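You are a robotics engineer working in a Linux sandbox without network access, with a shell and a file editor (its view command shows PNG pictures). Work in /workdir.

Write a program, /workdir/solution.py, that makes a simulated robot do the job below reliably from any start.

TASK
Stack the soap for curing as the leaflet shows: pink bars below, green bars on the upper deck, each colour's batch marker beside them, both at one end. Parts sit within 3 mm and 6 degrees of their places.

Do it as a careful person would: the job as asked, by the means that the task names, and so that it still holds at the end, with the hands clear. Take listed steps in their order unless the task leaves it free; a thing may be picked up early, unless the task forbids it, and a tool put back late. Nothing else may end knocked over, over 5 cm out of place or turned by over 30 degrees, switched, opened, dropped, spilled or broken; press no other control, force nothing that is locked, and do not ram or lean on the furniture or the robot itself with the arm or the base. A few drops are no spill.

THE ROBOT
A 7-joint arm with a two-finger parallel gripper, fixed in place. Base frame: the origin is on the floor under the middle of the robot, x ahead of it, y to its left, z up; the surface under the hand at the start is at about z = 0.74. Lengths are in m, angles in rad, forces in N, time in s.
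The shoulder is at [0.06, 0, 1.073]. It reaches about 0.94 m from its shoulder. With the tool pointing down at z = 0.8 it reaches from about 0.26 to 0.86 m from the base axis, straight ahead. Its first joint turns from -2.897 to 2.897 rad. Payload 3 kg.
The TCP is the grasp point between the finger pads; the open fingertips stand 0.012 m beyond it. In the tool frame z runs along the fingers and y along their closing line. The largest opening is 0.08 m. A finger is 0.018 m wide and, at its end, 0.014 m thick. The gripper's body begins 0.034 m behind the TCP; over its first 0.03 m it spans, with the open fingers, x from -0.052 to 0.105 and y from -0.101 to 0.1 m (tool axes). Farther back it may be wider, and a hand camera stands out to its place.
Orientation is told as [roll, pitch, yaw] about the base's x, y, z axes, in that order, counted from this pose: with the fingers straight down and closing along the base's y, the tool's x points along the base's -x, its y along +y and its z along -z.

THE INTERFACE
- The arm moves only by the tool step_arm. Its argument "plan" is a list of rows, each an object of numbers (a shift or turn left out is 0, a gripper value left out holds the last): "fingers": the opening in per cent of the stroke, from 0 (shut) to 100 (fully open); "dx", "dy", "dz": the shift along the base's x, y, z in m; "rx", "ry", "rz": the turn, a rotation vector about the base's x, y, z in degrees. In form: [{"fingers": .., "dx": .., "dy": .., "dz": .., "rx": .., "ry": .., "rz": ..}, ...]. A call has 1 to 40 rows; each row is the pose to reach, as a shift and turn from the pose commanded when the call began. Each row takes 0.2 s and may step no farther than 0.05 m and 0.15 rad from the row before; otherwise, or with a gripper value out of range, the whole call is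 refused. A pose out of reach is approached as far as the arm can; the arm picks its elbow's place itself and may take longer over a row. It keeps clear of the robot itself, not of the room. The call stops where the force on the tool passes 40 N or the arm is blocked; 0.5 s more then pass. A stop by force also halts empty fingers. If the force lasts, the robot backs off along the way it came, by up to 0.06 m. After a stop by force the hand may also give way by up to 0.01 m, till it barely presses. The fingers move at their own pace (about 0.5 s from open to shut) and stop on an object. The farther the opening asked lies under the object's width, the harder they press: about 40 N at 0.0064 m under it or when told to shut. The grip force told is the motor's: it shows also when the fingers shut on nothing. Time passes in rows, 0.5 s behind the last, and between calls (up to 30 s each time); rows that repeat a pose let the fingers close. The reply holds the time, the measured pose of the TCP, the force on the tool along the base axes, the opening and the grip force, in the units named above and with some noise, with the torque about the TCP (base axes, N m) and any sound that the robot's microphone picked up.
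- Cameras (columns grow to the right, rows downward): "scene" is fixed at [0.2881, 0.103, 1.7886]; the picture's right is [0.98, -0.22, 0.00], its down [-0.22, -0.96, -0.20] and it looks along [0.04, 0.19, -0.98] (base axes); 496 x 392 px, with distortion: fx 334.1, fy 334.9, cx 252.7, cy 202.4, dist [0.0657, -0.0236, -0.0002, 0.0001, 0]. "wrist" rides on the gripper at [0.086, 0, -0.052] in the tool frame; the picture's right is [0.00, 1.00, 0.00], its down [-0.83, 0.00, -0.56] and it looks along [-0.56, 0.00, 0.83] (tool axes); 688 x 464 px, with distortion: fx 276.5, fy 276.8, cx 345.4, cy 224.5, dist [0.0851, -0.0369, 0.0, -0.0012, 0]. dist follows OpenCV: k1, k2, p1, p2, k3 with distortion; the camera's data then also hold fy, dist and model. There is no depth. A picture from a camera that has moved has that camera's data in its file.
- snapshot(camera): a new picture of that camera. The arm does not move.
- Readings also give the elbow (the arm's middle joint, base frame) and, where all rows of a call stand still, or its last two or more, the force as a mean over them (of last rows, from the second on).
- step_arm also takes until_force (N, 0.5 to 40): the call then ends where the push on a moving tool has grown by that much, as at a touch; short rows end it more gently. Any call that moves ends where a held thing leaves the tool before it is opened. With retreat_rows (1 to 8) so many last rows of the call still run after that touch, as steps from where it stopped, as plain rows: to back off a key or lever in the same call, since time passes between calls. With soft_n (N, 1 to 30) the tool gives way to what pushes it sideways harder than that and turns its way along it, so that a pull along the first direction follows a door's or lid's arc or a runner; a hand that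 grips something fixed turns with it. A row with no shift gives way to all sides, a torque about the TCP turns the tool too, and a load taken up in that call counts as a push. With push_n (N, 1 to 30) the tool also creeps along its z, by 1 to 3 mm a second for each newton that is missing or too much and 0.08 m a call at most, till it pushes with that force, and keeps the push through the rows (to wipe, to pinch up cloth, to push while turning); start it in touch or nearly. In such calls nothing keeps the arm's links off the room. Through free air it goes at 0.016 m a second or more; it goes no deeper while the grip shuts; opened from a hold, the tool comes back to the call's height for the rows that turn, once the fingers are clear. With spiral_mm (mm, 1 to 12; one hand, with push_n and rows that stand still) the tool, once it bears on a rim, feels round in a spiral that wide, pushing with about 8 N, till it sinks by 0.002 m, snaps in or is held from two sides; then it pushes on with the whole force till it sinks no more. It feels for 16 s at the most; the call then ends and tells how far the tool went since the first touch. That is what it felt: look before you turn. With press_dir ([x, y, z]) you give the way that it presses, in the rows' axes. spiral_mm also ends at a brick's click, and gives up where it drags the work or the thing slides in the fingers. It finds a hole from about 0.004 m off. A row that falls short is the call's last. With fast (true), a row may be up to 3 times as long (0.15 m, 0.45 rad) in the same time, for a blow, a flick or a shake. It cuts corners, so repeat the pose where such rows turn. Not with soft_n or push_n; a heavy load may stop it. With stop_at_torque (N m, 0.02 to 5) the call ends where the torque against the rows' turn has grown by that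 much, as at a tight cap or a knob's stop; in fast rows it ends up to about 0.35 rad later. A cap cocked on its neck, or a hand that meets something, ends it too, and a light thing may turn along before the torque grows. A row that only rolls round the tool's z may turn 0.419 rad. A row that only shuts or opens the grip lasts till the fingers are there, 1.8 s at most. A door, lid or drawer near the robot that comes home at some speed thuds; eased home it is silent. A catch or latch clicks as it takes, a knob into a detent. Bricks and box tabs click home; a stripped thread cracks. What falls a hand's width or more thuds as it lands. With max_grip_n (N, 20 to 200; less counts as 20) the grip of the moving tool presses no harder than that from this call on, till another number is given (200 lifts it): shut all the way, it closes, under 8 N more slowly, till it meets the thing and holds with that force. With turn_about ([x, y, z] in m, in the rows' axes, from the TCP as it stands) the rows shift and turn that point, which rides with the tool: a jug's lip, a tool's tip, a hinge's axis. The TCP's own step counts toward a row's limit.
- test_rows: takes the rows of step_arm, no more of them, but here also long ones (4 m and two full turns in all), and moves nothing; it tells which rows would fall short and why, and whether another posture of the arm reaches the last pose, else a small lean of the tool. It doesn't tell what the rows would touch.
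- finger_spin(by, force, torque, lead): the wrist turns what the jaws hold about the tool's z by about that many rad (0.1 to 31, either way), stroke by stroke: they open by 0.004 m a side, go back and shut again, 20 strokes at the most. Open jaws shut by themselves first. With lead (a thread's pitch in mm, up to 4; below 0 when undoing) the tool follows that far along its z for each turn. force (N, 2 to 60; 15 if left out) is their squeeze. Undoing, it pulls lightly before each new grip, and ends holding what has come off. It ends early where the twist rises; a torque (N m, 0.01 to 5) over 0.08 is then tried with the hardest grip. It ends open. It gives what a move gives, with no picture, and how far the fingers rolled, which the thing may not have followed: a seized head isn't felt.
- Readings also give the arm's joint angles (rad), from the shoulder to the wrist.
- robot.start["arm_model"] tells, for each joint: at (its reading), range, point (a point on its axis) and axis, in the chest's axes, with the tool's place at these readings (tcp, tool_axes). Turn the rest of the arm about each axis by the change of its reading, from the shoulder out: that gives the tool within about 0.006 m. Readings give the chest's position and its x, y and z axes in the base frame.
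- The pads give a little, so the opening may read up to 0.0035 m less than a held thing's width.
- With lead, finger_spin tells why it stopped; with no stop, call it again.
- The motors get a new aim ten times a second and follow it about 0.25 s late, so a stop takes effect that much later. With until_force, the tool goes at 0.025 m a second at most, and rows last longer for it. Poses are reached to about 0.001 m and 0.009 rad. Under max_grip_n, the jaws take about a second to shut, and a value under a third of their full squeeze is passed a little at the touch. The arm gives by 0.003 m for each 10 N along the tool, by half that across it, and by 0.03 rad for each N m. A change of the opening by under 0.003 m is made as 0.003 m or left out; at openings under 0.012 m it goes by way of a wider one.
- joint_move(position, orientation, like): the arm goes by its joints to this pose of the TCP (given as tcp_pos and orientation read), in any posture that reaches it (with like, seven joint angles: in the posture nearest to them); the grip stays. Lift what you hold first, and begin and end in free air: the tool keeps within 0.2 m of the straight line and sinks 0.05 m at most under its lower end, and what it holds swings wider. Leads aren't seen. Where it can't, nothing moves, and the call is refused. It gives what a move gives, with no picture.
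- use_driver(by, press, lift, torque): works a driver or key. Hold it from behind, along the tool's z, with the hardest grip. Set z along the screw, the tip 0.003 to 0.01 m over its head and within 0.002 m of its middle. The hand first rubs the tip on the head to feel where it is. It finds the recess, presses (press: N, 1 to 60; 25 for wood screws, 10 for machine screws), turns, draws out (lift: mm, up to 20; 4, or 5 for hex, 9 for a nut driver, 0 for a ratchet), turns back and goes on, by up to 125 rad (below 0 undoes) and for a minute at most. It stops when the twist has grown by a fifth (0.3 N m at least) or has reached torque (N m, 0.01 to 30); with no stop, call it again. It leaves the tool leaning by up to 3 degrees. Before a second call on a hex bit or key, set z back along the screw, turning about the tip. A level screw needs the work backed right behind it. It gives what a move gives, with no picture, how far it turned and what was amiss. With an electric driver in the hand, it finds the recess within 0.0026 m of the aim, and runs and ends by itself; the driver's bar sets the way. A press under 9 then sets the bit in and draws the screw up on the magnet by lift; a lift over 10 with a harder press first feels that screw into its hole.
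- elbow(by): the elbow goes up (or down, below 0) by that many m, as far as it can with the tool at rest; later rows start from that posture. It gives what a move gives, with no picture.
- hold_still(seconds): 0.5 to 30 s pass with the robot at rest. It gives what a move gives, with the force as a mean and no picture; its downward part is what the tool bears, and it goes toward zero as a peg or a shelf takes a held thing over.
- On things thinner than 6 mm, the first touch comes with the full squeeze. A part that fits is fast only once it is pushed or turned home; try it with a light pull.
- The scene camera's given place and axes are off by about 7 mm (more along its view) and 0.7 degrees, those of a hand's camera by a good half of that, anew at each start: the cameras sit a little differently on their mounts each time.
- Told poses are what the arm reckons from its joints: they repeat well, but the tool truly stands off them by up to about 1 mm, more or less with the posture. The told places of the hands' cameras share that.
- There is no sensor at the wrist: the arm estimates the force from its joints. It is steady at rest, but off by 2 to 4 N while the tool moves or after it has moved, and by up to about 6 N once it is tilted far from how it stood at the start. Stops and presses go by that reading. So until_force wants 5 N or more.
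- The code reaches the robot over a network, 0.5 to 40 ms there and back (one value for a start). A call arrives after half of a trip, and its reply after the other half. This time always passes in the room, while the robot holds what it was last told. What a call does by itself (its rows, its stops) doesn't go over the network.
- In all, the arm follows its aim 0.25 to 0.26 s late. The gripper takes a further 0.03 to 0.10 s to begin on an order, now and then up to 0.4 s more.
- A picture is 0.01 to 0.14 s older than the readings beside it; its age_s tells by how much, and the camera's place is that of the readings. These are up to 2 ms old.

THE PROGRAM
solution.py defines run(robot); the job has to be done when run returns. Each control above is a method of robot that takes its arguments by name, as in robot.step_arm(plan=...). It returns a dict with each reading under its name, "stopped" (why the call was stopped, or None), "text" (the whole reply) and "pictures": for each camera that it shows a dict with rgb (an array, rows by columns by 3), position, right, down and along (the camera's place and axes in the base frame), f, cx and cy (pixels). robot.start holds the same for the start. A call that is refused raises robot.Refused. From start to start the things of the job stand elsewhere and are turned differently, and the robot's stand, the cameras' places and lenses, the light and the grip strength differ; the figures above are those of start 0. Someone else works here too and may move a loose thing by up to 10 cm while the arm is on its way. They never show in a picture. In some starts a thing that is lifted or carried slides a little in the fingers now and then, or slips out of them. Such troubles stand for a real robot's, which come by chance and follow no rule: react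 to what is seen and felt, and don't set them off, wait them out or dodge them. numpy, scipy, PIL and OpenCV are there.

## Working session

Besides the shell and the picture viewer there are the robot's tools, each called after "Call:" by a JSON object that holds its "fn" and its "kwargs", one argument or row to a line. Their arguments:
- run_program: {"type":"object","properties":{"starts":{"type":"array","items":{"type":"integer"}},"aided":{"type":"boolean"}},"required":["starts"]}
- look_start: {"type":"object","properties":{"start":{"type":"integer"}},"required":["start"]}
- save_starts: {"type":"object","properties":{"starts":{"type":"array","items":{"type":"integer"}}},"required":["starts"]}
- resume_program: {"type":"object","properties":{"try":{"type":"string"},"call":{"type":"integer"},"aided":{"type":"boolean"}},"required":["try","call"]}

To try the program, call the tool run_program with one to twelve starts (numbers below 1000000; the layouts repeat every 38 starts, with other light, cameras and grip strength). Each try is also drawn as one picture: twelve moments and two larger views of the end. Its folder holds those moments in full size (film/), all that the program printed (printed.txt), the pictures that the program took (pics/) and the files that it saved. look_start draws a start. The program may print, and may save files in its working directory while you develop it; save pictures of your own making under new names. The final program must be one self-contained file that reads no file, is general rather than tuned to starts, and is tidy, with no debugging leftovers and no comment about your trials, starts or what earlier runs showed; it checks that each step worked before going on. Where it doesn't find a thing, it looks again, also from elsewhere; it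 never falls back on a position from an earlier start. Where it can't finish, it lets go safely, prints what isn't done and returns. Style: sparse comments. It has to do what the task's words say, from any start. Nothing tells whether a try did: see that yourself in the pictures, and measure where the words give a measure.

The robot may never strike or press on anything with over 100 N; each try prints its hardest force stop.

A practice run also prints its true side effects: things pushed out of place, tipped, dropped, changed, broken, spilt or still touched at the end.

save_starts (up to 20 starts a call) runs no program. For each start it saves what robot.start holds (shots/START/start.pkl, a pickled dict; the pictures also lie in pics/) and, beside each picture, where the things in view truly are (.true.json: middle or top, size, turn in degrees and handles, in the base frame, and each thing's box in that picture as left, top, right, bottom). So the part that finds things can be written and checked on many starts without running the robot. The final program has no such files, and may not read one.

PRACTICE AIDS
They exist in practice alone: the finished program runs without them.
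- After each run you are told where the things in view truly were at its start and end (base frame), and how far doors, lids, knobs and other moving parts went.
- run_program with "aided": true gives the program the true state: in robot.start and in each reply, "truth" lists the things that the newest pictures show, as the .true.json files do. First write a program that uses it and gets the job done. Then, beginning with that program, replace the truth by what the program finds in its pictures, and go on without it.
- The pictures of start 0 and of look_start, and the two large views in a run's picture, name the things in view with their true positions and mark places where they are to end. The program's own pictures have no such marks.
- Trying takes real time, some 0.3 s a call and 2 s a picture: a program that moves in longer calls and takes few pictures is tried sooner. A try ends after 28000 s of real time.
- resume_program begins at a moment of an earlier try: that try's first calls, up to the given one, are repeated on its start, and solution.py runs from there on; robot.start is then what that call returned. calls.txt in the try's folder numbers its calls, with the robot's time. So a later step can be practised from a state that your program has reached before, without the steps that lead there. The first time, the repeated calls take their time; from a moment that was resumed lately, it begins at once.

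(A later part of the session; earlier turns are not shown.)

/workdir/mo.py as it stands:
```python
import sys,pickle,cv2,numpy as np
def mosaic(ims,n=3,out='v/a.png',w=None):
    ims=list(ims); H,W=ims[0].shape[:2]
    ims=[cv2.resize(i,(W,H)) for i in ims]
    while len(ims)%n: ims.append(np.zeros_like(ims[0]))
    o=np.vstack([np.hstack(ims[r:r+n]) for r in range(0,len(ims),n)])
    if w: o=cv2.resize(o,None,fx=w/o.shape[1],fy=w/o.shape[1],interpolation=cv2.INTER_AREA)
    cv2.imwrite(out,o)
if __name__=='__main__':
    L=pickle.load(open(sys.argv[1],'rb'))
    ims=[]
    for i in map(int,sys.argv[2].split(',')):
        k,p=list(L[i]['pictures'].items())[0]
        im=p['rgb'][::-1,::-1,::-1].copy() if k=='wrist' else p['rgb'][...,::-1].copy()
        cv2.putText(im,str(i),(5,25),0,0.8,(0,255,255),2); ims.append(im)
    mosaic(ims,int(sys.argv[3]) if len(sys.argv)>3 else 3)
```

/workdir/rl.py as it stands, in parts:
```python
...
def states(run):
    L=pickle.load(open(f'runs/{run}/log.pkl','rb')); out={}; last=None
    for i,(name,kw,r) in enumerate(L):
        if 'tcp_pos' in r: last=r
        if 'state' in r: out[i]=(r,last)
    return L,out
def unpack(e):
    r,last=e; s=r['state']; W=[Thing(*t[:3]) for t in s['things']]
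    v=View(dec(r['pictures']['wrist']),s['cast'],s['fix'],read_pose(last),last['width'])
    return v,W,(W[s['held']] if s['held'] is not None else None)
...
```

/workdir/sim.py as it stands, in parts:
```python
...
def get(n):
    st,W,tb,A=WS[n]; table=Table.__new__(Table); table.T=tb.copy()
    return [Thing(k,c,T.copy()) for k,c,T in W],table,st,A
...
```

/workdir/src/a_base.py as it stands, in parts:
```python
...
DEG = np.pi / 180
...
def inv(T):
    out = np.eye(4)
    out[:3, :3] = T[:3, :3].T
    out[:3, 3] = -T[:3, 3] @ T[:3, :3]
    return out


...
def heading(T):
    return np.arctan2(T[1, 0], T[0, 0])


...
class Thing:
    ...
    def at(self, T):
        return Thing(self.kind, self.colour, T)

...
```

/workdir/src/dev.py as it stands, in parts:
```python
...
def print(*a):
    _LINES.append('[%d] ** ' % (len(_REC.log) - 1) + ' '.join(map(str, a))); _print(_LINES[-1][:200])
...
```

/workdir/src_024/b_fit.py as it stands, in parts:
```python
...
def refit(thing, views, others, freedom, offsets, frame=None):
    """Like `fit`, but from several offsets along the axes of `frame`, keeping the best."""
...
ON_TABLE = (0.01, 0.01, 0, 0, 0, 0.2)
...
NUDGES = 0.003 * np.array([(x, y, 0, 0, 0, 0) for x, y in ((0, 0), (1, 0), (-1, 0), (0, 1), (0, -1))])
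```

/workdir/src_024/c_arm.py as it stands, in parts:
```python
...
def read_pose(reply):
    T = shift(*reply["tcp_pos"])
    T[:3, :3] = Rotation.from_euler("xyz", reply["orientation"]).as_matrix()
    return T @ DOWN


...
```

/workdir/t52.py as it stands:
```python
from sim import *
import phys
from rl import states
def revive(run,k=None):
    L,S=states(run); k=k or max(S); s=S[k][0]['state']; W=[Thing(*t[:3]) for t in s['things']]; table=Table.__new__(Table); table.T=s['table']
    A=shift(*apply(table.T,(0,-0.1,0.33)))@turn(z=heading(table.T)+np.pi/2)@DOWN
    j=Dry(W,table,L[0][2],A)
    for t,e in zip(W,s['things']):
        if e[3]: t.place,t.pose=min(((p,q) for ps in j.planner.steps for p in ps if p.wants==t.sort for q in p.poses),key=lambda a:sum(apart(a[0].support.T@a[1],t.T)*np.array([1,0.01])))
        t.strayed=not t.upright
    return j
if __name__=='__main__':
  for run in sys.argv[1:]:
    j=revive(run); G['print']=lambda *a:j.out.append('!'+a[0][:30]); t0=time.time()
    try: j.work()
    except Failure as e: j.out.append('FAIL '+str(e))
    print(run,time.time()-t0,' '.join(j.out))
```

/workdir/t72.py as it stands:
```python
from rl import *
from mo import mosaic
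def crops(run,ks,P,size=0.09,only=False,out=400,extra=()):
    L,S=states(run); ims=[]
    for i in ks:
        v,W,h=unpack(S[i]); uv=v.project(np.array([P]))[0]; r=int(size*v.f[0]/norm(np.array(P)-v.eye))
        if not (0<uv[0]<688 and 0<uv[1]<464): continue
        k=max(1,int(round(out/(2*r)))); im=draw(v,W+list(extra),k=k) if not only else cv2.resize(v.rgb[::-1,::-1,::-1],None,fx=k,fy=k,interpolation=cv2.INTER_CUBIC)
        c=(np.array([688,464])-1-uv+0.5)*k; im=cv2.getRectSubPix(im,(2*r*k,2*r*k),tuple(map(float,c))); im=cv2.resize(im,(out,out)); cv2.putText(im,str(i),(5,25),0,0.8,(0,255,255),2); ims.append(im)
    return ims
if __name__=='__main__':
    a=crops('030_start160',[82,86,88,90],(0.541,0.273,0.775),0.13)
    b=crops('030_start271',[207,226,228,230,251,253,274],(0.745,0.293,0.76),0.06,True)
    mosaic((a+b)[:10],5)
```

View /workdir/v/a.png

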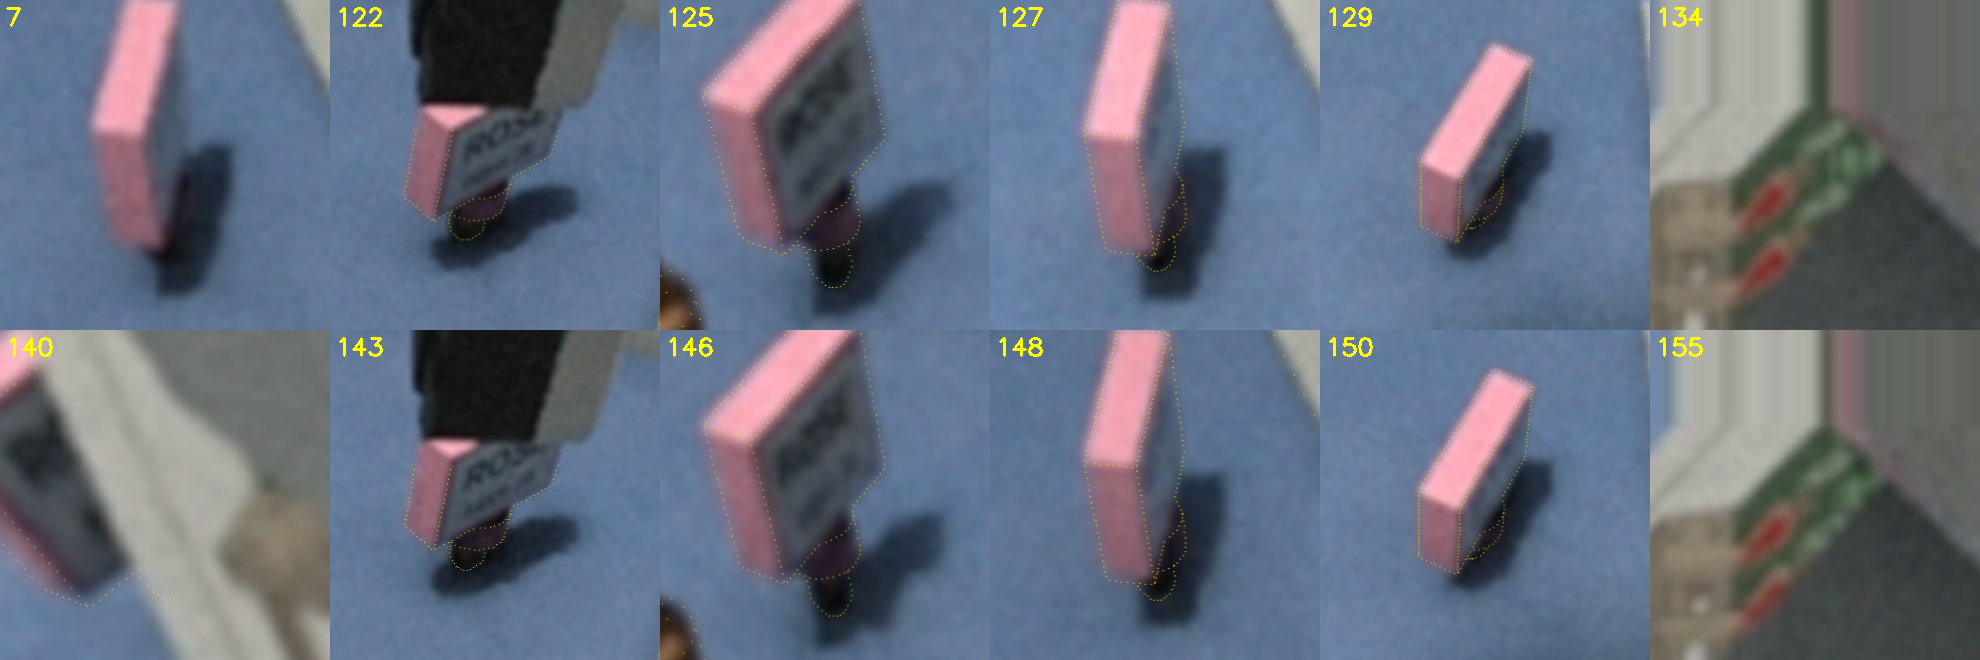

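```bash
cd /workdir; export OMP_NUM_THREADS=1 OPENBLAS_NUM_THREADS=1; grep -h 'pink marker' runs/0{13,14}_start54/log.txt runs/020_start130/log.txt | grep 'MOVE\|grip\|locate' | cut -c1-140; python - <<'EOF'
from t72 import *
import t52
L,S=states('031_start168')
v,W,_=unpack(S[177]); m=[t for t in W if t.sort==('marker','pink')][0]
for i in range(176,182):
    n,kw,r=L[i]
    if 'tcp_pos' in r:
        T=inv(m.T)@read_pose(r); print(i,n,len(kw.get('plan',[])),kw.get('plan',[{}])[-1].get('fingers'),np.round(1000*T[:3,3],1),'y',np.round(T[:3,1],2),'z',np.round(T[:3,2],2),r['width'],np.round(r['force'],1),r['stopped'],r['text'][-120:] if 'sound' in r['text'] else '')
print(np.round(m.centre,4),heading(m.T)/DEG)
o=m.at(m.T); refit(o,[v],[t for t in W if t is not m],ON_TABLE,NUDGES); print(np.round(o.centre,4),heading(o.T)/DEG)
a=crops('031_start168',[177],(0.912,0.225,0.765),0.07,out=600)+crops('031_start168',[184,186,188],(0.912,0.215,0.755),0.07,out=600)
mosaic(a[:3],3)
EOF
```

```text
[105] MOVE pink marker cost=13.27 to=deck
[108] locate pink marker kept=0.14 best=0.90 moved=1.7mm/0.4°
[129] MOVE pink marker cost=13.20 to=deck
[132] locate pink marker kept=0.66 best=0.94 moved=1.0mm/0.5°
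[153] MOVE pink marker cost=13.53 to=deck
[156] locate pink marker kept=0.68 best=0.92 moved=1.2mm/0.2°
[177] MOVE pink marker cost=13.06 to=deck
[180] locate pink marker kept=0.67 best=0.93 moved=0.9mm/0.3°
[201] MOVE pink marker cost=12.98 to=deck
[204] locate pink marker kept=0.66 best=0.92 moved=0.9mm/0.0°
[225] MOVE pink marker cost=13.02 to=deck
[228] locate pink marker kept=0.65 best=0.91 moved=0.8mm/0.5°
[118] MOVE pink marker cost=14.76 to=holder
[121] locate pink marker kept=0.36 best=0.89 moved=1.8mm/1.3°
[123] grip pink marker width=11.60 off=(0.2 -0.4 0.6) r=(-0.3 0.0 0.2) lean=56.54 at=(0.0 19.0 43.0)
[131] MOVE pink marker cost=0.39 to=('marker', 'pink')
[134] locate pink marker kept=0.59 best=0.79 moved=1.0mm/1.4°
[136] grip pink marker width=43.60 off=(-0.6 0.2 0.1) r=(-0.1 0.1 0.1) lean=10.00 at=(0.0 0.0 34.0)
[119] MOVE pink marker cost=14.40 to=deck
[121] locate pink marker kept=0.59 best=0.78 moved=0.3mm/1.8°
[123] grip pink marker width=11.10 off=(0.3 -0.0 0.0) r=(0.1 -0.1 0.1) lean=33.93 at=(0.0 11.0 43.0)
[179] MOVE pink marker cost=10.44 to=deck
[273] MOVE pink marker cost=10.54 to=deck
[281] MOVE pink marker cost=0.66 to=('marker', 'pink')
[283] locate pink marker kept=0.09 best=0.37 moved=4.9mm/0.5°
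[285] grip pink marker width=0.00 off=(-0.6 -1.0 0.4) r=(-0.1 -0.2 -0.2) lean=10.00 at=(0.0 0.0 34.0)
[287] ** Setback: the grip on the pink marker failed.
[361] MOVE pink marker cost=5.98 to=table
[363] locate pink marker kept=0.65 best=0.69 moved=0.4mm/0.5°
[365] grip pink marker width=42.90 off=(0.5 -0.7 0.3) r=(-0.1 -0.1 0.1) lean=0.00 at=(-9.0 0.0 34.0)
176 step_arm 18 87.97339907863531 [-18.3  26.9  89.6] y [ 0.65 -0.59  0.47] z [ 0.11 -0.54 -0.83] 0.0705 [-0.8 -1.8  0.1] None 
178 step_arm 4 None [ 0.6 12.4 43. ] y [ 0.63 -0.61  0.47] z [ 0.08 -0.55 -0.83] 0.0705 [-0.7  0.6 -0.6] None 
179 step_arm 1 0.0 [ 0.6 12.4 43.1] y [ 0.63 -0.61  0.47] z [ 0.08 -0.55 -0.83] 0.0 [-0.8  0.2  0.1] None 
180 step_arm 1 87.97339907863531 [ 0.6 12.4 43.1] y [ 0.63 -0.61  0.47] z [ 0.08 -0.55 -0.83] 0.0703 [-0.8  0.2  0.1] None 
181 step_arm 5 None [-19.5  31.9  95.3] y [ 0.63 -0.61  0.47] z [ 0.09 -0.55 -0.83] 0.0703 [-0.5 -0.3  0.4] None 
[0.9106 0.2284 0.7655] 60.555191361365786
[0.9096 0.2294 0.7655] 58.66178616490274
```

View /workdir/v/a.png

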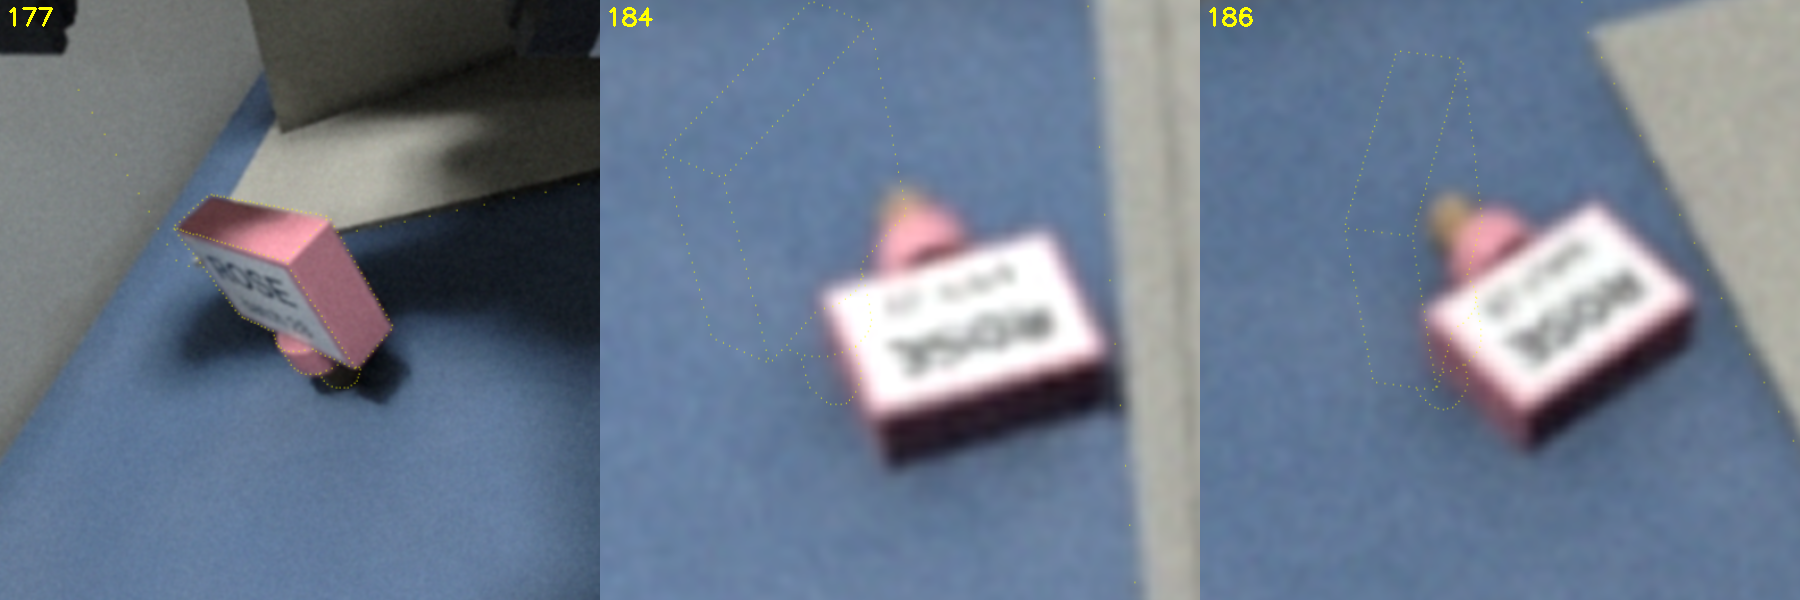

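```bash
cd /workdir; ls; wc -l src/*; cat build.sh
```

```text
build.sh
c0.pkl
c1.pkl
cal0.py
cam.py
carries.py
col0.py
dl.py
drop.py
drops.pkl
ed.py
held
heldres.pkl
heldres_old.pkl
hl.py
keys.txt
lib0.py
light.pkl
m2.py
m3.py
m4.py
m5.py
meas.py
mkres.py
mkw.py
mo.py
o0.txt
o1.txt
phys.py
pics
rec.out
rec.py
rec.txt
rec_bar1.txt
rl.py
runs
shots
sim.py
solution.py
src
src_013
src_016
src_019
src_020
src_024
start0
t1.py
t10.py
t11.py
t12.py
t13.py
t14.py
t15.py
t16.py
t17.py
t18.py
t19.py
t2.py
t20.py
t21.py
t22.py
t23.py
t24.py
t25.py
t26.py
t27.py
t28.py
t3.py
t30.py
t31.py
t32.py
t33.py
t34.py
t35.py
t36.py
t37.py
t38.py
t39.py
t4.py
t40.py
t41.py
t42.py
t43.py
t44.py
t45.py
t46.py
t47.py
t48.py
t49.py
t5.py
t50.py
t51.py
t52.py
t53.py
t54.py
t55.py
t56.out
t56.py
t57.py
t58.py
t6.py
t60.py
t61.py
t62.py
t63.py
t64.py
t65.py
t66.py
t67.py
t68.py
t69.py
t7.py
t70.py
t71.py
t72.py
t73.py
t8.py
t9.py
tl.py
tv.py
v
worlds.pkl
x4.npy
   434 src/a_base.py
   233 src/b_detect.py
    98 src/b_find.py
   183 src/b_fit.py
   158 src/c_arm.py
   389 src/d_plan.py
    56 src/dev.py
   194 src/e_order.py
   433 src/f_job.py
    26 src/t_drop.py
    13 src/t_near.py
    15 src/t_reach.py
    25 src/t_survey.py
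  2257 total
cd /workdir/src; cat a_base.py b_find.py b_fit.py b_detect.py c_arm.py d_plan.py e_order.py f_job.py dev.py > ../solution.py; cd ..; python -c "import ast;ast.parse(open('solution.py').read())"; python -m pyflakes solution.py 2>/dev/null | head
```

```bash
cd /workdir; cat src/a_base.py src/c_arm.py
```

```text
"""Builds the soap curing stack in the leaflet's order: pink bars and marker, posts, deck, green bars and marker.

Poses are 4x4 matrices in the base frame, lengths in m, angles in rad.
"""
import itertools
from collections import Counter, namedtuple
from contextlib import suppress

import cv2
import numpy as np
from scipy import ndimage, sparse
from scipy.optimize import least_squares
from scipy.spatial import cKDTree
from scipy.spatial.transform import Rotation

TABLE = 0.74
DEG = np.pi / 180


class Failure(Exception):
    """The job can't go on."""


class Setback(Exception):
    """A step didn't work out, or things aren't where they were."""


class Misfit(Setback):
    """The held thing sits in the hand otherwise than its move allows."""


# ---------------------------------------------------------------- poses

def shift(x=0.0, y=0.0, z=0.0):
    T = np.eye(4)
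    T[:3, 3] = x, y, z
    return T


def turn(x=0.0, y=0.0, z=0.0):
    T = np.eye(4)
    T[:3, :3] = cv2.Rodrigues(np.array([x, y, z], float))[0]
    return T


def step(d):
    return shift(*d[:3]) @ turn(*d[3:])


def inv(T):
    out = np.eye(4)
    out[:3, :3] = T[:3, :3].T
    out[:3, 3] = -T[:3, 3] @ T[:3, :3]
    return out


def apply(T, points):
    return np.asarray(points) @ T[:3, :3].T + T[:3, 3]


def rotvec(T):
    return Rotation.from_matrix(T[:3, :3]).as_rotvec()


def heading(T):
    return np.arctan2(T[1, 0], T[0, 0])


def wrap(angle):
    return (angle + np.pi) % (2 * np.pi) - np.pi


def at_height(T, z):
    return shift(z=z - T[2, 3]) @ T


def backed(tool, distance):
    """A tool pose drawn back as nearly upward as it can be along its pads."""
    way = (0, 0, 1) - tool[2, 1] * tool[:3, 1]
    return shift(*(distance * way / norm(way))) @ tool


def apart(A, B):
    """Distance and angle between two poses."""
    return norm(A[:3, 3] - B[:3, 3]), np.arccos(np.clip(((A[:3, :3] * B[:3, :3]).sum() - 1) / 2, -1, 1))


def norm(v):
    return np.linalg.norm(v, axis=-1)


def either(*values):
    return sorted({s * v for v in values for s in (-1, 1)}, key=abs)


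def ramp(x, low, high):
    return np.clip((x - low) / (high - low), 0, 1)


DOWN = turn(y=np.pi)


# ---------------------------------------------------------------- shapes

class Solid:
    """A convex solid through rings of vertices (counter-clockwise, from the bottom up)."""

    def __init__(self, rings, sharp=True):
        rings = np.array(rings, float)
        levels, n = rings.shape[:2]
        self.corners = rings.reshape(-1, 3)
        self.centre = self.corners.mean(0)
        self.swollen = self.corners + 0.004 * np.sign(np.round(self.corners - self.centre, 6))
        after = np.roll(rings, -1, 1)
        normals = np.cross(after[:-1] - rings[:-1], rings[1:] - rings[:-1]).reshape(-1, 3)
        normals = np.vstack([normals / norm(normals)[:, None], [[0, 0, -1], [0, 0, 1]]])
        self.planes = np.c_[normals, -(normals @ self.corners.T).max(1)]
        self.edges = []
        for k, i in itertools.product(range(levels), range(n)):
            below = (k - 1) * n + i if k else -2
            above = k * n + i if k < levels - 1 else -1
            self.edges.append((rings[k, i], after[k, i], below, above, sharp or k in (0, levels - 1)))
            if k < levels - 1:
                self.edges.append((rings[k, i], rings[k + 1, i], above, k * n + (i - 1) % n, sharp))

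    def entry(self, eye, rays):
        """Where each ray from the eye enters the solid, in ray lengths; inf where it misses."""
        gap = self.planes[:, :3] @ eye + self.planes[:, 3]
        rate = rays @ self.planes[:, :3].T + 1e-12
        t = -gap / rate
        first = np.where(rate < 0, t, 0).max(1)
        last = np.where(rate > 0, t, np.inf).min(1)
        return np.where(first < last, first, np.inf)


def rectangle(xs, ys, z):
    x0, x1 = sorted(xs)
    y0, y1 = sorted(ys)
    return [(x0, y0, z), (x1, y0, z), (x1, y1, z), (x0, y1, z)]


def both(half, middle=0.0):
    return middle - half, middle + half


def box(xs, ys, zs):
    return Solid([rectangle(xs, ys, z) for z in sorted(zs)])


def lathe(*profile):
    a = np.arange(20) * np.pi / 10
    return Solid([np.c_[1.006 * r * np.cos(a), 1.006 * r * np.sin(a), np.full(20, z)] for r, z in profile], False)


def spread(a, b, spacing):
    n = max(1, round(norm(np.subtract(b, a)) / spacing))
    return a + np.outer((np.arange(n) + 0.5) / n, np.subtract(b, a))


def box_points(boxes, spacing):
    return np.array([p for spans in boxes for p in itertools.product(*(np.linspace(a, b, 2 + int((b - a) / spacing)) for a, b in spans))])


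class Shape:
    """Convex solids, with sample points on their edges (for pictures) and faces (for clearance)."""

    def __init__(self, solids, spacing=0.0025, holes=()):
        self.solids, self.spacing, self.holes = solids, spacing, holes
        corners = np.vstack([s.corners for s in solids])
        self.low, self.high = corners.min(0), corners.max(0)
        self.boxes = np.array([np.c_[s.corners.min(0), s.corners.max(0)] for s in solids])
        self.centre, self.half = (self.low + self.high) / 2, (self.high - self.low) / 2
        self.radius = norm(corners - self.centre).max()
        rows = [(p, (b - a) / norm(b - a), s.centre - p, s.planes[f], s.planes[g], sharp)
                for s in solids for a, b, f, g, sharp in s.edges for p in spread(a, b, spacing)]
        # Where solids adjoin there is no edge.
        rows = [row for row, gap in zip(rows, self.distance(np.array([r[0] + 3e-4 * np.array([r[3][:3] - r[4][:3], r[4][:3] - r[3][:3]]) for r in rows]).reshape(-1, 3)).reshape(-1, 2).min(1)) if gap > 0]
        for hole, a in itertools.product(holes, np.arange(16) * np.pi / 8):
            out = np.array([np.cos(a), np.sin(a), 0])
            rows.append((hole + 0.0055 * out, (-out[1], out[0], 0), out, (0, 0, 1, 0), (0, 0, -1, 0), True))
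        self.points, self.along, self.inward, self.face_a, self.face_b, self.sharp = map(np.array, zip(*rows))
        cells = np.random.default_rng(0).uniform(self.low, self.high, (4000, 3))
        self.body = cells[self.distance(cells) < -0.0015][:150]
        cell = max(0.005, 1.5 * spacing)
        cells = box_points([zip(self.low, self.high)], cell)
        cloud = np.vstack([corners, self.points, cells[abs(self.distance(cells) + 0.4 * cell) < 0.5 * cell]])
        self.cloud = cloud[np.unique(np.round(cloud / 0.002), axis=0, return_index=True)[1]]

    def distance(self, points):
        """Signed distance of points from the shape, a little low off its corners."""
        return np.min([(points @ s.planes[:, :3].T + s.planes[:, 3]).max(1) for s in self.solids], 0)

    def outline(self, eye):
        """Edge points that face the eye: places, directions, inward directions, and which lie on the silhouette."""
        eye = np.append(eye, 1)
        a, b = self.face_a @ eye > 0, self.face_b @ eye > 0
        use = (a != b) | (a & b & self.sharp)
        return self.points[use], self.along[use], self.inward[use], (a != b)[use]


SLOTS = 0.046 * (np.arange(6) - 2.5)
RIDGES = 0.020 * (np.arange(4) - 1.5)
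SLOT_DEPTH = 0.008
HOLE_X, HOLE_Y = 0.157, 0.040
HOLES = np.array([(x * HOLE_X, y * HOLE_Y, 0) for x in (-1, 1) for y in (-1, 0, 1)])
PEG, POST_BODY = 0.013, 0.095
DECK_HEIGHT, BASE_HEIGHT, HOLDER_HEIGHT = 0.018, 0.028, 0.016


def rack():
    solids = [Solid([rectangle(both(half, x), both(0.047), z)
                     for half, z in ((0.0085, -SLOT_DEPTH), (0.0085, -0.002), (0.0065, 0))])
              for x in 0.046 * np.arange(-3, 4)]
    for s in (-1, 1):
        solids += [box((s * 0.142, s * 0.172), both(0.055), (-DECK_HEIGHT, 0)),
                   box(both(0.142), (s * 0.047, s * 0.055), (-DECK_HEIGHT, 0)),
                   box(both(0.142), (s * 0.018, s * 0.032), (-0.014, -SLOT_DEPTH))]
    return Shape(solids, 0.005, HOLES)


# A rack's origin is the middle of its top; every other origin is the middle of the foot, with x across the thickness.
LOW_PEG = lathe((0.003, 0), (0.005, 0.003), (0.005, PEG))
SHAPES = {
    "bar": Shape([box(both(0.013), both(0.044), (0, 0.0655))]
                 + [Solid([rectangle(both(0.012), both(0.004, y), 0.0655), rectangle(both(0.0118), both(0.0015, y), 0.0675)])
                    for y in RIDGES]),
    "marker": Shape([box(both(0.006), both(0.022), (0.021, 0.051)), lathe((0.009, PEG), (0.009, 0.021)), LOW_PEG], 0.0015),
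    "post": Shape([lathe((0.009, PEG), (0.009, PEG + POST_BODY)), LOW_PEG,
                   lathe((0.005, PEG + POST_BODY), (0.005, 0.118), (0.003, 0.121))]),
    "base": rack(),
    "deck": rack(),
    "holder": Shape([box(both(0.0675), both(0.020), (0, HOLDER_HEIGHT))], 0.004),
    "leaflet": Shape([Solid([rectangle(both(0.212), (0, 0.195), 0), rectangle(both(0.212), (0.140, 0.144), 0.266)])], 0.008),
}
SHAPES["leaflet"].cloud = SHAPES["leaflet"].cloud * (1.03, 1.03, 1.06) - (0, 0.006, 0)


class Thing:
    def __init__(self, kind, colour, T):
        self.kind, self.colour, self.T = kind, colour, T
        self.shape = SHAPES[kind]
        self.place = self.pose = None
        self.strayed = self.awry = False

    def __str__(self):
        return f"{self.colour} {self.kind}" if self.kind in ("bar", "marker") else self.kind

    @property
    def centre(self):
        return apply(self.T, self.shape.centre)

    @property
    def upright(self):
        return self.T[2, 2] > 0.97

    @property
    def cloud(self):
        return apply(self.T, self.shape.cloud)

    @property
    def sort(self):
        return self.kind, self.colour

    @property
    def done(self):
        return self.place is not None and self.place.wants == self.sort

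    def at(self, T):
        return Thing(self.kind, self.colour, T)

    def entry(self, eye, rays):
        out = np.full(len(rays), np.inf)
        to = self.centre - eye
        near = to @ to - (rays @ to) ** 2 / (rays ** 2).sum(1) < self.shape.radius ** 2
        if near.any():
            eye, rays = apply(inv(self.T), eye), rays[near] @ self.T[:3, :3]
            out[near] = np.min([s.entry(eye, rays) for s in self.shape.solids], 0)
        return out

    def distance(self, points):
        return self.shape.distance(apply(inv(self.T), points))

    def overlaps(self, other):
        if norm(self.centre - other.centre) > self.shape.radius + other.shape.radius:
            return False
        return any((a.distance(apply(b.T, b.shape.body)) < -0.001).mean() > 0.04 for a, b in ((self, other), (other, self)))


def finger_solids(opening):
    """Both fingers as the hand camera sees them, slightly enlarged, in the tool frame."""
    levels = ((-0.045, 0.008, 0.027), (-0.022, 0.008, 0.027), (-0.007, 0, 0.0155), (0.0105, 0, 0.0155))
    solids = []
    for s in (-1, 1):
        rings = [rectangle(both(0.0105), (s * (opening / 2 + a - 0.0012), s * (opening / 2 + b)), z) for z, a, b in levels]
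        solids += [Solid(rings[k:k + 2]) for k in range(3)]
    return solids


def hand_boxes(opening):
    """The gripper as boxes in the tool frame (rows of x, y and z spans); the first ten are the fingers."""
    w = opening / 2
    steps = ((0, 0.0145, -0.007, 0.012), (0, 0.0163, -0.0105, -0.007), (0, 0.0182, -0.013, -0.0105),
             (0.003, 0.021, -0.018, -0.013), (0.005, 0.026, -0.036, -0.018))
    fingers = [(both(0.009), sorted((s * (w + a), s * (w + b))), (z0, z1)) for s in (-1, 1) for a, b, z0, z1 in steps]
    return np.array(fingers + [
        (both(0.021), both(0.102), (-0.065, -0.034)), (both(0.032), both(0.104), (-0.130, -0.065)),
        ((-0.053, -0.02), both(0.020), (-0.088, -0.038)), ((0.068, 0.108), both(0.018), (-0.082, -0.038)),
        ((0.02, 0.08), both(0.008), (-0.120, -0.060)), (both(0.05), both(0.05), (-0.300, -0.105)),
        (both(0.045), both(0.095), (-0.165, -0.130))])


# ---------------------------------------------------------------- pictures

def chroma(rgb):
    log = np.log(cv2.GaussianBlur(rgb.astype(np.float32), (0, 0), 0.8) + 6)
    return np.stack([log[..., 0] - log[..., 1], log[..., 2] - log[..., 1]], -1)


def colour_cast(picture):
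    values = chroma(picture["rgb"])[picture["rgb"][..., 1] > 50]
    cast = np.array([0.03, -0.08])
    for reach in (0.16, 0.1):
        cast = np.median(np.vstack([values[norm(values - cast) < reach], cast]), 0)
    return cast.astype(np.float32)


class View:
    """A picture with its camera model, the likeness of each pixel to each colour, and the fingers in it."""

    # hue and half its width in degrees, and the saturations between which the likeness rises
    COLOURS = {"pink": (14, 32, 0.09, 0.19), "green": (-140, 38, 0.07, 0.16), "blue": (128, 30, 0.07, 0.16),
               "wood": (-57, 22, 0.15, 0.26), "brown": (-43, 19, 0.24, 0.36)}

    def __init__(self, picture, cast, fix=np.eye(4), tool=None, opening=None):
        self.rgb = picture["rgb"]
        self.smooth = cv2.GaussianBlur(self.rgb, (0, 0), 0.6)
        u, _, vt = np.linalg.svd(np.array([picture["right"], picture["down"], picture["along"]]).T)
        self.told = shift(*picture["position"])
        self.told[:3, :3] = u @ vt
        self.T = self.told @ fix
        self.f = np.array([picture["f"], picture.get("fy", picture["f"])])
        self.c = np.array([picture["cx"], picture["cy"]])
        self.dist = np.array(picture.get("dist", np.zeros(5)), float)
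        self.size = np.array(self.rgb.shape[1::-1])
        self.tool, self.opening = tool, opening
        raw = chroma(self.rgb)
        self.like = self.classify(raw - cast, self.COLOURS)
        self.like["brown"] *= ramp((raw - cast) @ np.float32([1, 0.55]), 0.08, 0.14)
        # Overexposure washes out both the colour and the cast.
        glare = ramp(self.smooth.max(-1).astype(np.float32), 200, 232)
        for name, like in self.classify(2.2 * raw, ("pink", "green")).items():
            self.like[name] = np.maximum(self.like[name], glare * like)
        coloured = np.max([self.like[name] for name in ("pink", "green", "wood")], 0)
        self.like["glare"] = ramp(np.sort(self.smooth)[..., 1].astype(np.float32), 232, 246) * (1 - coloured)
        self.like["white"] = ramp(norm(raw - cast), 0.2, 0.11) * ramp(self.smooth[..., 1].astype(np.float32), 25, 45)
        self.like["dark"] = ramp(self.smooth.max(-1).astype(np.float32), 42, 26) * (1 - self.like["blue"])
        self.frame = np.ones(self.rgb.shape[:2], np.uint8)
        self.frame[-16:] = tool is None
        self.free = self.frame.copy()
        if tool is not None:
            for solid in finger_solids(opening):
                self.paint(self.free, apply(tool, solid.corners), 0)

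    def classify(self, c, names):
        hue, saturation = np.degrees(np.arctan2(c[..., 1], c[..., 0])), norm(c)
        return {name: ramp(abs((hue - h + 180) % 360 - 180), w + 6, w - 6) * ramp(saturation, low, high)
                for name in names for h, w, low, high in [self.COLOURS[name]]}

    @property
    def eye(self):
        return self.T[:3, 3]

    def project(self, points):
        q = (np.asarray(points) - self.eye) @ self.T[:3, :3]
        z = np.maximum(q[..., 2], 1e-4)
        x, y = q[..., 0] / z, q[..., 1] / z
        r = np.minimum(x * x + y * y, 2.6)
        k1, k2, p1, p2, k3 = self.dist
        g = 1 + r * (k1 + r * (k2 + r * k3))
        xc, yc = np.clip(x, -2, 2), np.clip(y, -2, 2)
        uv = np.stack([x * g + 2 * p1 * xc * yc + p2 * (r + 2 * xc * xc), y * g + p1 * (r + 2 * yc * yc) + 2 * p2 * xc * yc], -1)
        return np.clip(uv * self.f + self.c, -2e4, 2e4)

    def rays(self, uv):
        camera = np.array([[self.f[0], 0, self.c[0]], [0, self.f[1], self.c[1]], [0, 0, 1]])
        xy = cv2.undistortPoints(np.array(uv, float).reshape(-1, 1, 2), camera, self.dist)[:, 0]
        return np.c_[xy, np.ones(len(xy))] @ self.T[:3, :3].T

    def on_level(self, uv, z):
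        rays = self.rays(uv)
        return self.eye + rays * ((z - self.eye[2]) / np.minimum(rays[:, 2:], -0.02))

    def paint(self, image, points, value):
        hull = cv2.convexHull(np.round(self.project(points)).astype(np.int32))
        cv2.fillConvexPoly(image, hull, value)

    def hide(self, thing):
        for solid, image in itertools.product(thing.shape.solids, (self.free, self.frame)):
            self.paint(image, apply(thing.T, solid.swollen), 0)

    def likeness(self, thing, uv):
        own = sample(self.like[thing.colour], uv)
        also = {"marker": {"white": 0.7}, "post": {"wood": 0.3, "dark": 0.5}}.get(thing.kind, {})
        also["glare"] = 0 if thing.colour in ("blue", "brown") else 0.8
        return np.max([own] + [weight * sample(self.like[name], uv) for name, weight in also.items()], 0)

    def edge_likeness(self, thing, points, lines):
        """The likeness along lines of pixels across a thing's edge points; pegs are of bare wood."""
        peg = (abs(points[:, 2] - PEG - POST_BODY / 2) > POST_BODY / 2 + 1e-4) & (thing.kind in ("marker", "post"))
        return np.where(peg[:, None], sample(self.like["wood"], lines), self.likeness(thing, lines))

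    def sees(self, points, things, depth=None):
        """Which points lie in the picture with nothing before them (or before `depth` along their rays)."""
        uv, local = self.project(points), apply(inv(self.tool), points)
        held = (abs(local[:, 1]) < self.opening / 2 + 0.002) & (local[:, 2] < 0.03) | (local[:, 0] > 0.011)
        keep = np.where(held, sample(self.frame, uv), sample(self.free, uv)) > 0.99
        rays = points[keep] - self.eye
        first = np.min([t.entry(self.eye, rays) for t in things] + [np.full(len(rays), np.inf)], 0)
        keep[keep] = first > (1 if depth is None else depth[keep]) - 0.0008 / norm(rays)
        return keep


def sample(image, uv, method=cv2.INTER_LINEAR):
    if not uv.size:
        return np.zeros(uv.shape[:-1] + image.shape[2:], np.float32)
    grid = np.asarray(uv, np.float32).reshape(-1, uv.shape[-2], 2)
    out = cv2.remap(image, grid, None, method, borderMode=cv2.BORDER_CONSTANT, borderValue=0)
    return out.reshape(uv.shape[:-1] + image.shape[2:]).astype(np.float32)


def level_grid(centre, half, z, cell):
    a = np.arange(-round(half / cell), round(half / cell) + 1) * cell
    x, y = np.meshgrid(centre[0] + a, centre[1] + a)
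    return np.stack([x, y, np.full(x.shape, z)], -1)


# ---------------------------------------------------------------- the arm

FOLDED = 0.517
OUT_OF_REACH = "out of reach"


def read_pose(reply):
    T = shift(*reply["tcp_pos"])
    T[:3, :3] = Rotation.from_euler("xyz", reply["orientation"]).as_matrix()
    return T @ DOWN


class Kinematics:
    def __init__(self, start):
        model = start["arm_model"]
        chest = np.array(start["chest position"])
        self.at, self.range = np.array(model["at"]), np.array(model["range"])
        self.points = np.array(model["point"]) + chest
        self.axes = np.array(model["axis"]) / norm(model["axis"])[:, None]
        self.shoulder = self.points[0]
        self.tool = read_pose(start)
        wrist = apply(inv(self.tool), self.points[5])
        self.wrist_back, self.wrist_aside = -wrist[2], norm(wrist[:2])
        self.length = norm(self.points[3] - self.shoulder) + norm(self.points[5] - self.points[3])

    def slack(self, tools):
        """By how much the arm would be short of straight at each tool pose."""
        to = tools[..., :3, 3] - self.wrist_back * tools[..., :3, 2] - self.shoulder
        along = (to * tools[..., :3, 2]).sum(-1)
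        return self.length - np.hypot(along, np.sqrt((to ** 2).sum(-1) - along ** 2) - self.wrist_aside)

    def forward(self, q):
        R, t, points, axes = np.eye(3), np.zeros(3), [], []
        for point, axis, angle in zip(self.points, self.axes, q - self.at):
            points.append(R @ point + t)
            axes.append(R @ axis)
            R = R @ cv2.Rodrigues(axis * angle)[0]
            t = points[-1] - R @ point
        T = shift(*t)
        T[:3, :3] = R
        return T @ self.tool, np.array(points), np.array(axes)

    def split(self, T):
        """The tool's yaw, unwrapped to suit the last joint's range, and its lean in the yawed frame."""
        R = T @ DOWN
        w = Rotation.from_matrix(R[:3, :3]).as_quat()
        yaw = 2 * np.arctan2(w[2], w[3])
        middle = self.bearing(T) - self.range[6].mean()
        return middle + wrap(yaw - middle), rotvec(turn(z=-yaw) @ R)

    def bearing(self, T):
        return np.arctan2(T[1, 3] - self.shoulder[1], T[0, 3] - self.shoulder[0])

    def solve(self, T):
        """Joint places and axes of an elbow-up posture for a tool pose, or None where it is out of comfortable reach."""
        if not 0.001 < self.slack(T) < FOLDED:
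            return None
        bearing = self.bearing(T)
        q = np.array([bearing, 0.3, 0, 1.9, 0, 0.9, bearing - self.split(T)[0]])
        low = np.maximum(self.range[:, 0] + 0.12, (-9, -9, -1.0, 0.55, -2.2, -9, -9))
        high = np.minimum(self.range[:, 1] - (0.12, 0.12, 0.12, -0.2, 0.12, 0.2, 0.12), (9, 9, 1.0, 9, 2.2, 9, 9))
        ease = np.array([1, 1, 0.1, 1, 1, 1, 1])
        for _ in range(30):
            now, points, axes = self.forward(q)
            error = np.r_[T[:3, 3] - now[:3, 3], 0.3 * cv2.Rodrigues(T[:3, :3] @ now[:3, :3].T)[0][:, 0]]
            if norm(error) < 7e-4:
                return points, axes
            J, weights = np.c_[np.cross(axes, now[:3, 3] - points), 0.3 * axes].T, ease
            for _ in range(2):
                move = weights * J.T.dot(np.linalg.solve(J * weights @ J.T + 1e-4 * np.eye(6), error))
                weights = ease * ~((q <= low) & (move < 0) | (q >= high) & (move > 0))
            q = np.clip(q + move / max(1, abs(move).max() / 0.5), low, high)
        return None

    def blend(self, A, B, shares):
        """The tool's turns at shares of the way from A to B, going round the way that the last joint allows."""
        (yaw_a, lean_a), (yaw_b, lean_b) = self.split(A), self.split(B)
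        return [turn(z=yaw_a + k * (yaw_b - yaw_a)) @ turn(*(lean_a + k * (lean_b - lean_a))) @ DOWN for k in shares]

    def sweep(self, A, B):
        (yaw_a, lean_a), (yaw_b, lean_b) = self.split(A), self.split(B)
        return np.hypot(yaw_b - yaw_a, norm(lean_b - lean_a))

    def between(self, A, B, stride=0.045, angle=0.13, least=1):
        """Poses from A (left out) to B."""
        way = B[:3, 3] - A[:3, 3]
        n = max(least, int(np.ceil(max(norm(way) / stride, self.sweep(A, B) / angle))))
        shares = np.arange(1, n + 1) / n
        return [shift(*(A[:3, 3] + k * way)) @ R for k, R in zip(shares, self.blend(A, B, shares))]


class Arm:
    def __init__(self, robot):
        self.robot = robot
        self.kinematics = Kinematics(robot.start)
        self.reply = robot.start
        self.aim = self.T

    @property
    def T(self):
        return read_pose(self.reply)

    @property
    def width(self):
        return self.reply["width"]

    @property
    def wound(self):
        return abs(self.reply["joint angles"][2]) > 1.3

    def follow(self, poses, opening=None, **options):
        """Runs through the poses, one to a row. Returns why the arm stopped early, or None."""
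        for k in range(0, len(poses), 20):
            part, rows = poses[k:k + 20], []
            for T in part:
                values = np.r_[T[:3, 3] - self.aim[:3, 3], rotvec(T @ inv(self.aim)) / DEG]
                rows.append(dict(zip(("dx", "dy", "dz", "rx", "ry", "rz"), map(float, values))))
                if opening is not None:
                    rows[-1]["fingers"] = float(np.clip(opening / 0.0008, 0, 100))
            try:
                self.reply = self.robot.step_arm(plan=rows, **options)
            except self.robot.Refused as refusal:
                return str(refusal)
            # The commanded pose isn't told: it is tracked from the rows and, in free air, pulled toward the readings.
            error = inv(part[-1]) @ self.T
            distance, angle = apart(part[-1], self.T)
            if self.reply["stopped"] or distance > 0.008 or angle > 0.05:
                self.aim = self.T
                return self.reply["stopped"] or OUT_OF_REACH
            pull = 0 if options else 1 if distance > 0.002 or angle > 0.02 else 0.25
            self.aim = part[-1] @ step(pull * np.r_[error[:3, 3], rotvec(error)])
            if "leant on" in self.reply["text"]:
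                return "the arm leant on something"
        return None

    def lift_elbow(self):
        posture = self.kinematics.solve(self.T)
        if posture and norm(posture[0][3] - self.reply["elbow"]) > 0.03:
            with suppress(self.robot.Refused):
                self.reply = self.robot.elbow(by=0.2)

    def take_posture(self, joints):
        with suppress(self.robot.Refused):
            self.reply = self.robot.joint_move(position=self.reply["tcp_pos"], orientation=self.reply["orientation"], like=joints.tolist())
        self.aim = self.T

    def move(self, *goals, stride=0.045, rest=0, **options):
        poses = [self.aim]
        for goal in goals:
            poses += self.kinematics.between(poses[-1], goal, stride)
        return self.follow(poses[1:] + poses[-1:] * rest, **options)

    def grip(self, opening):
        aim = self.aim
        self.follow([aim], opening)
        self.aim = aim
```

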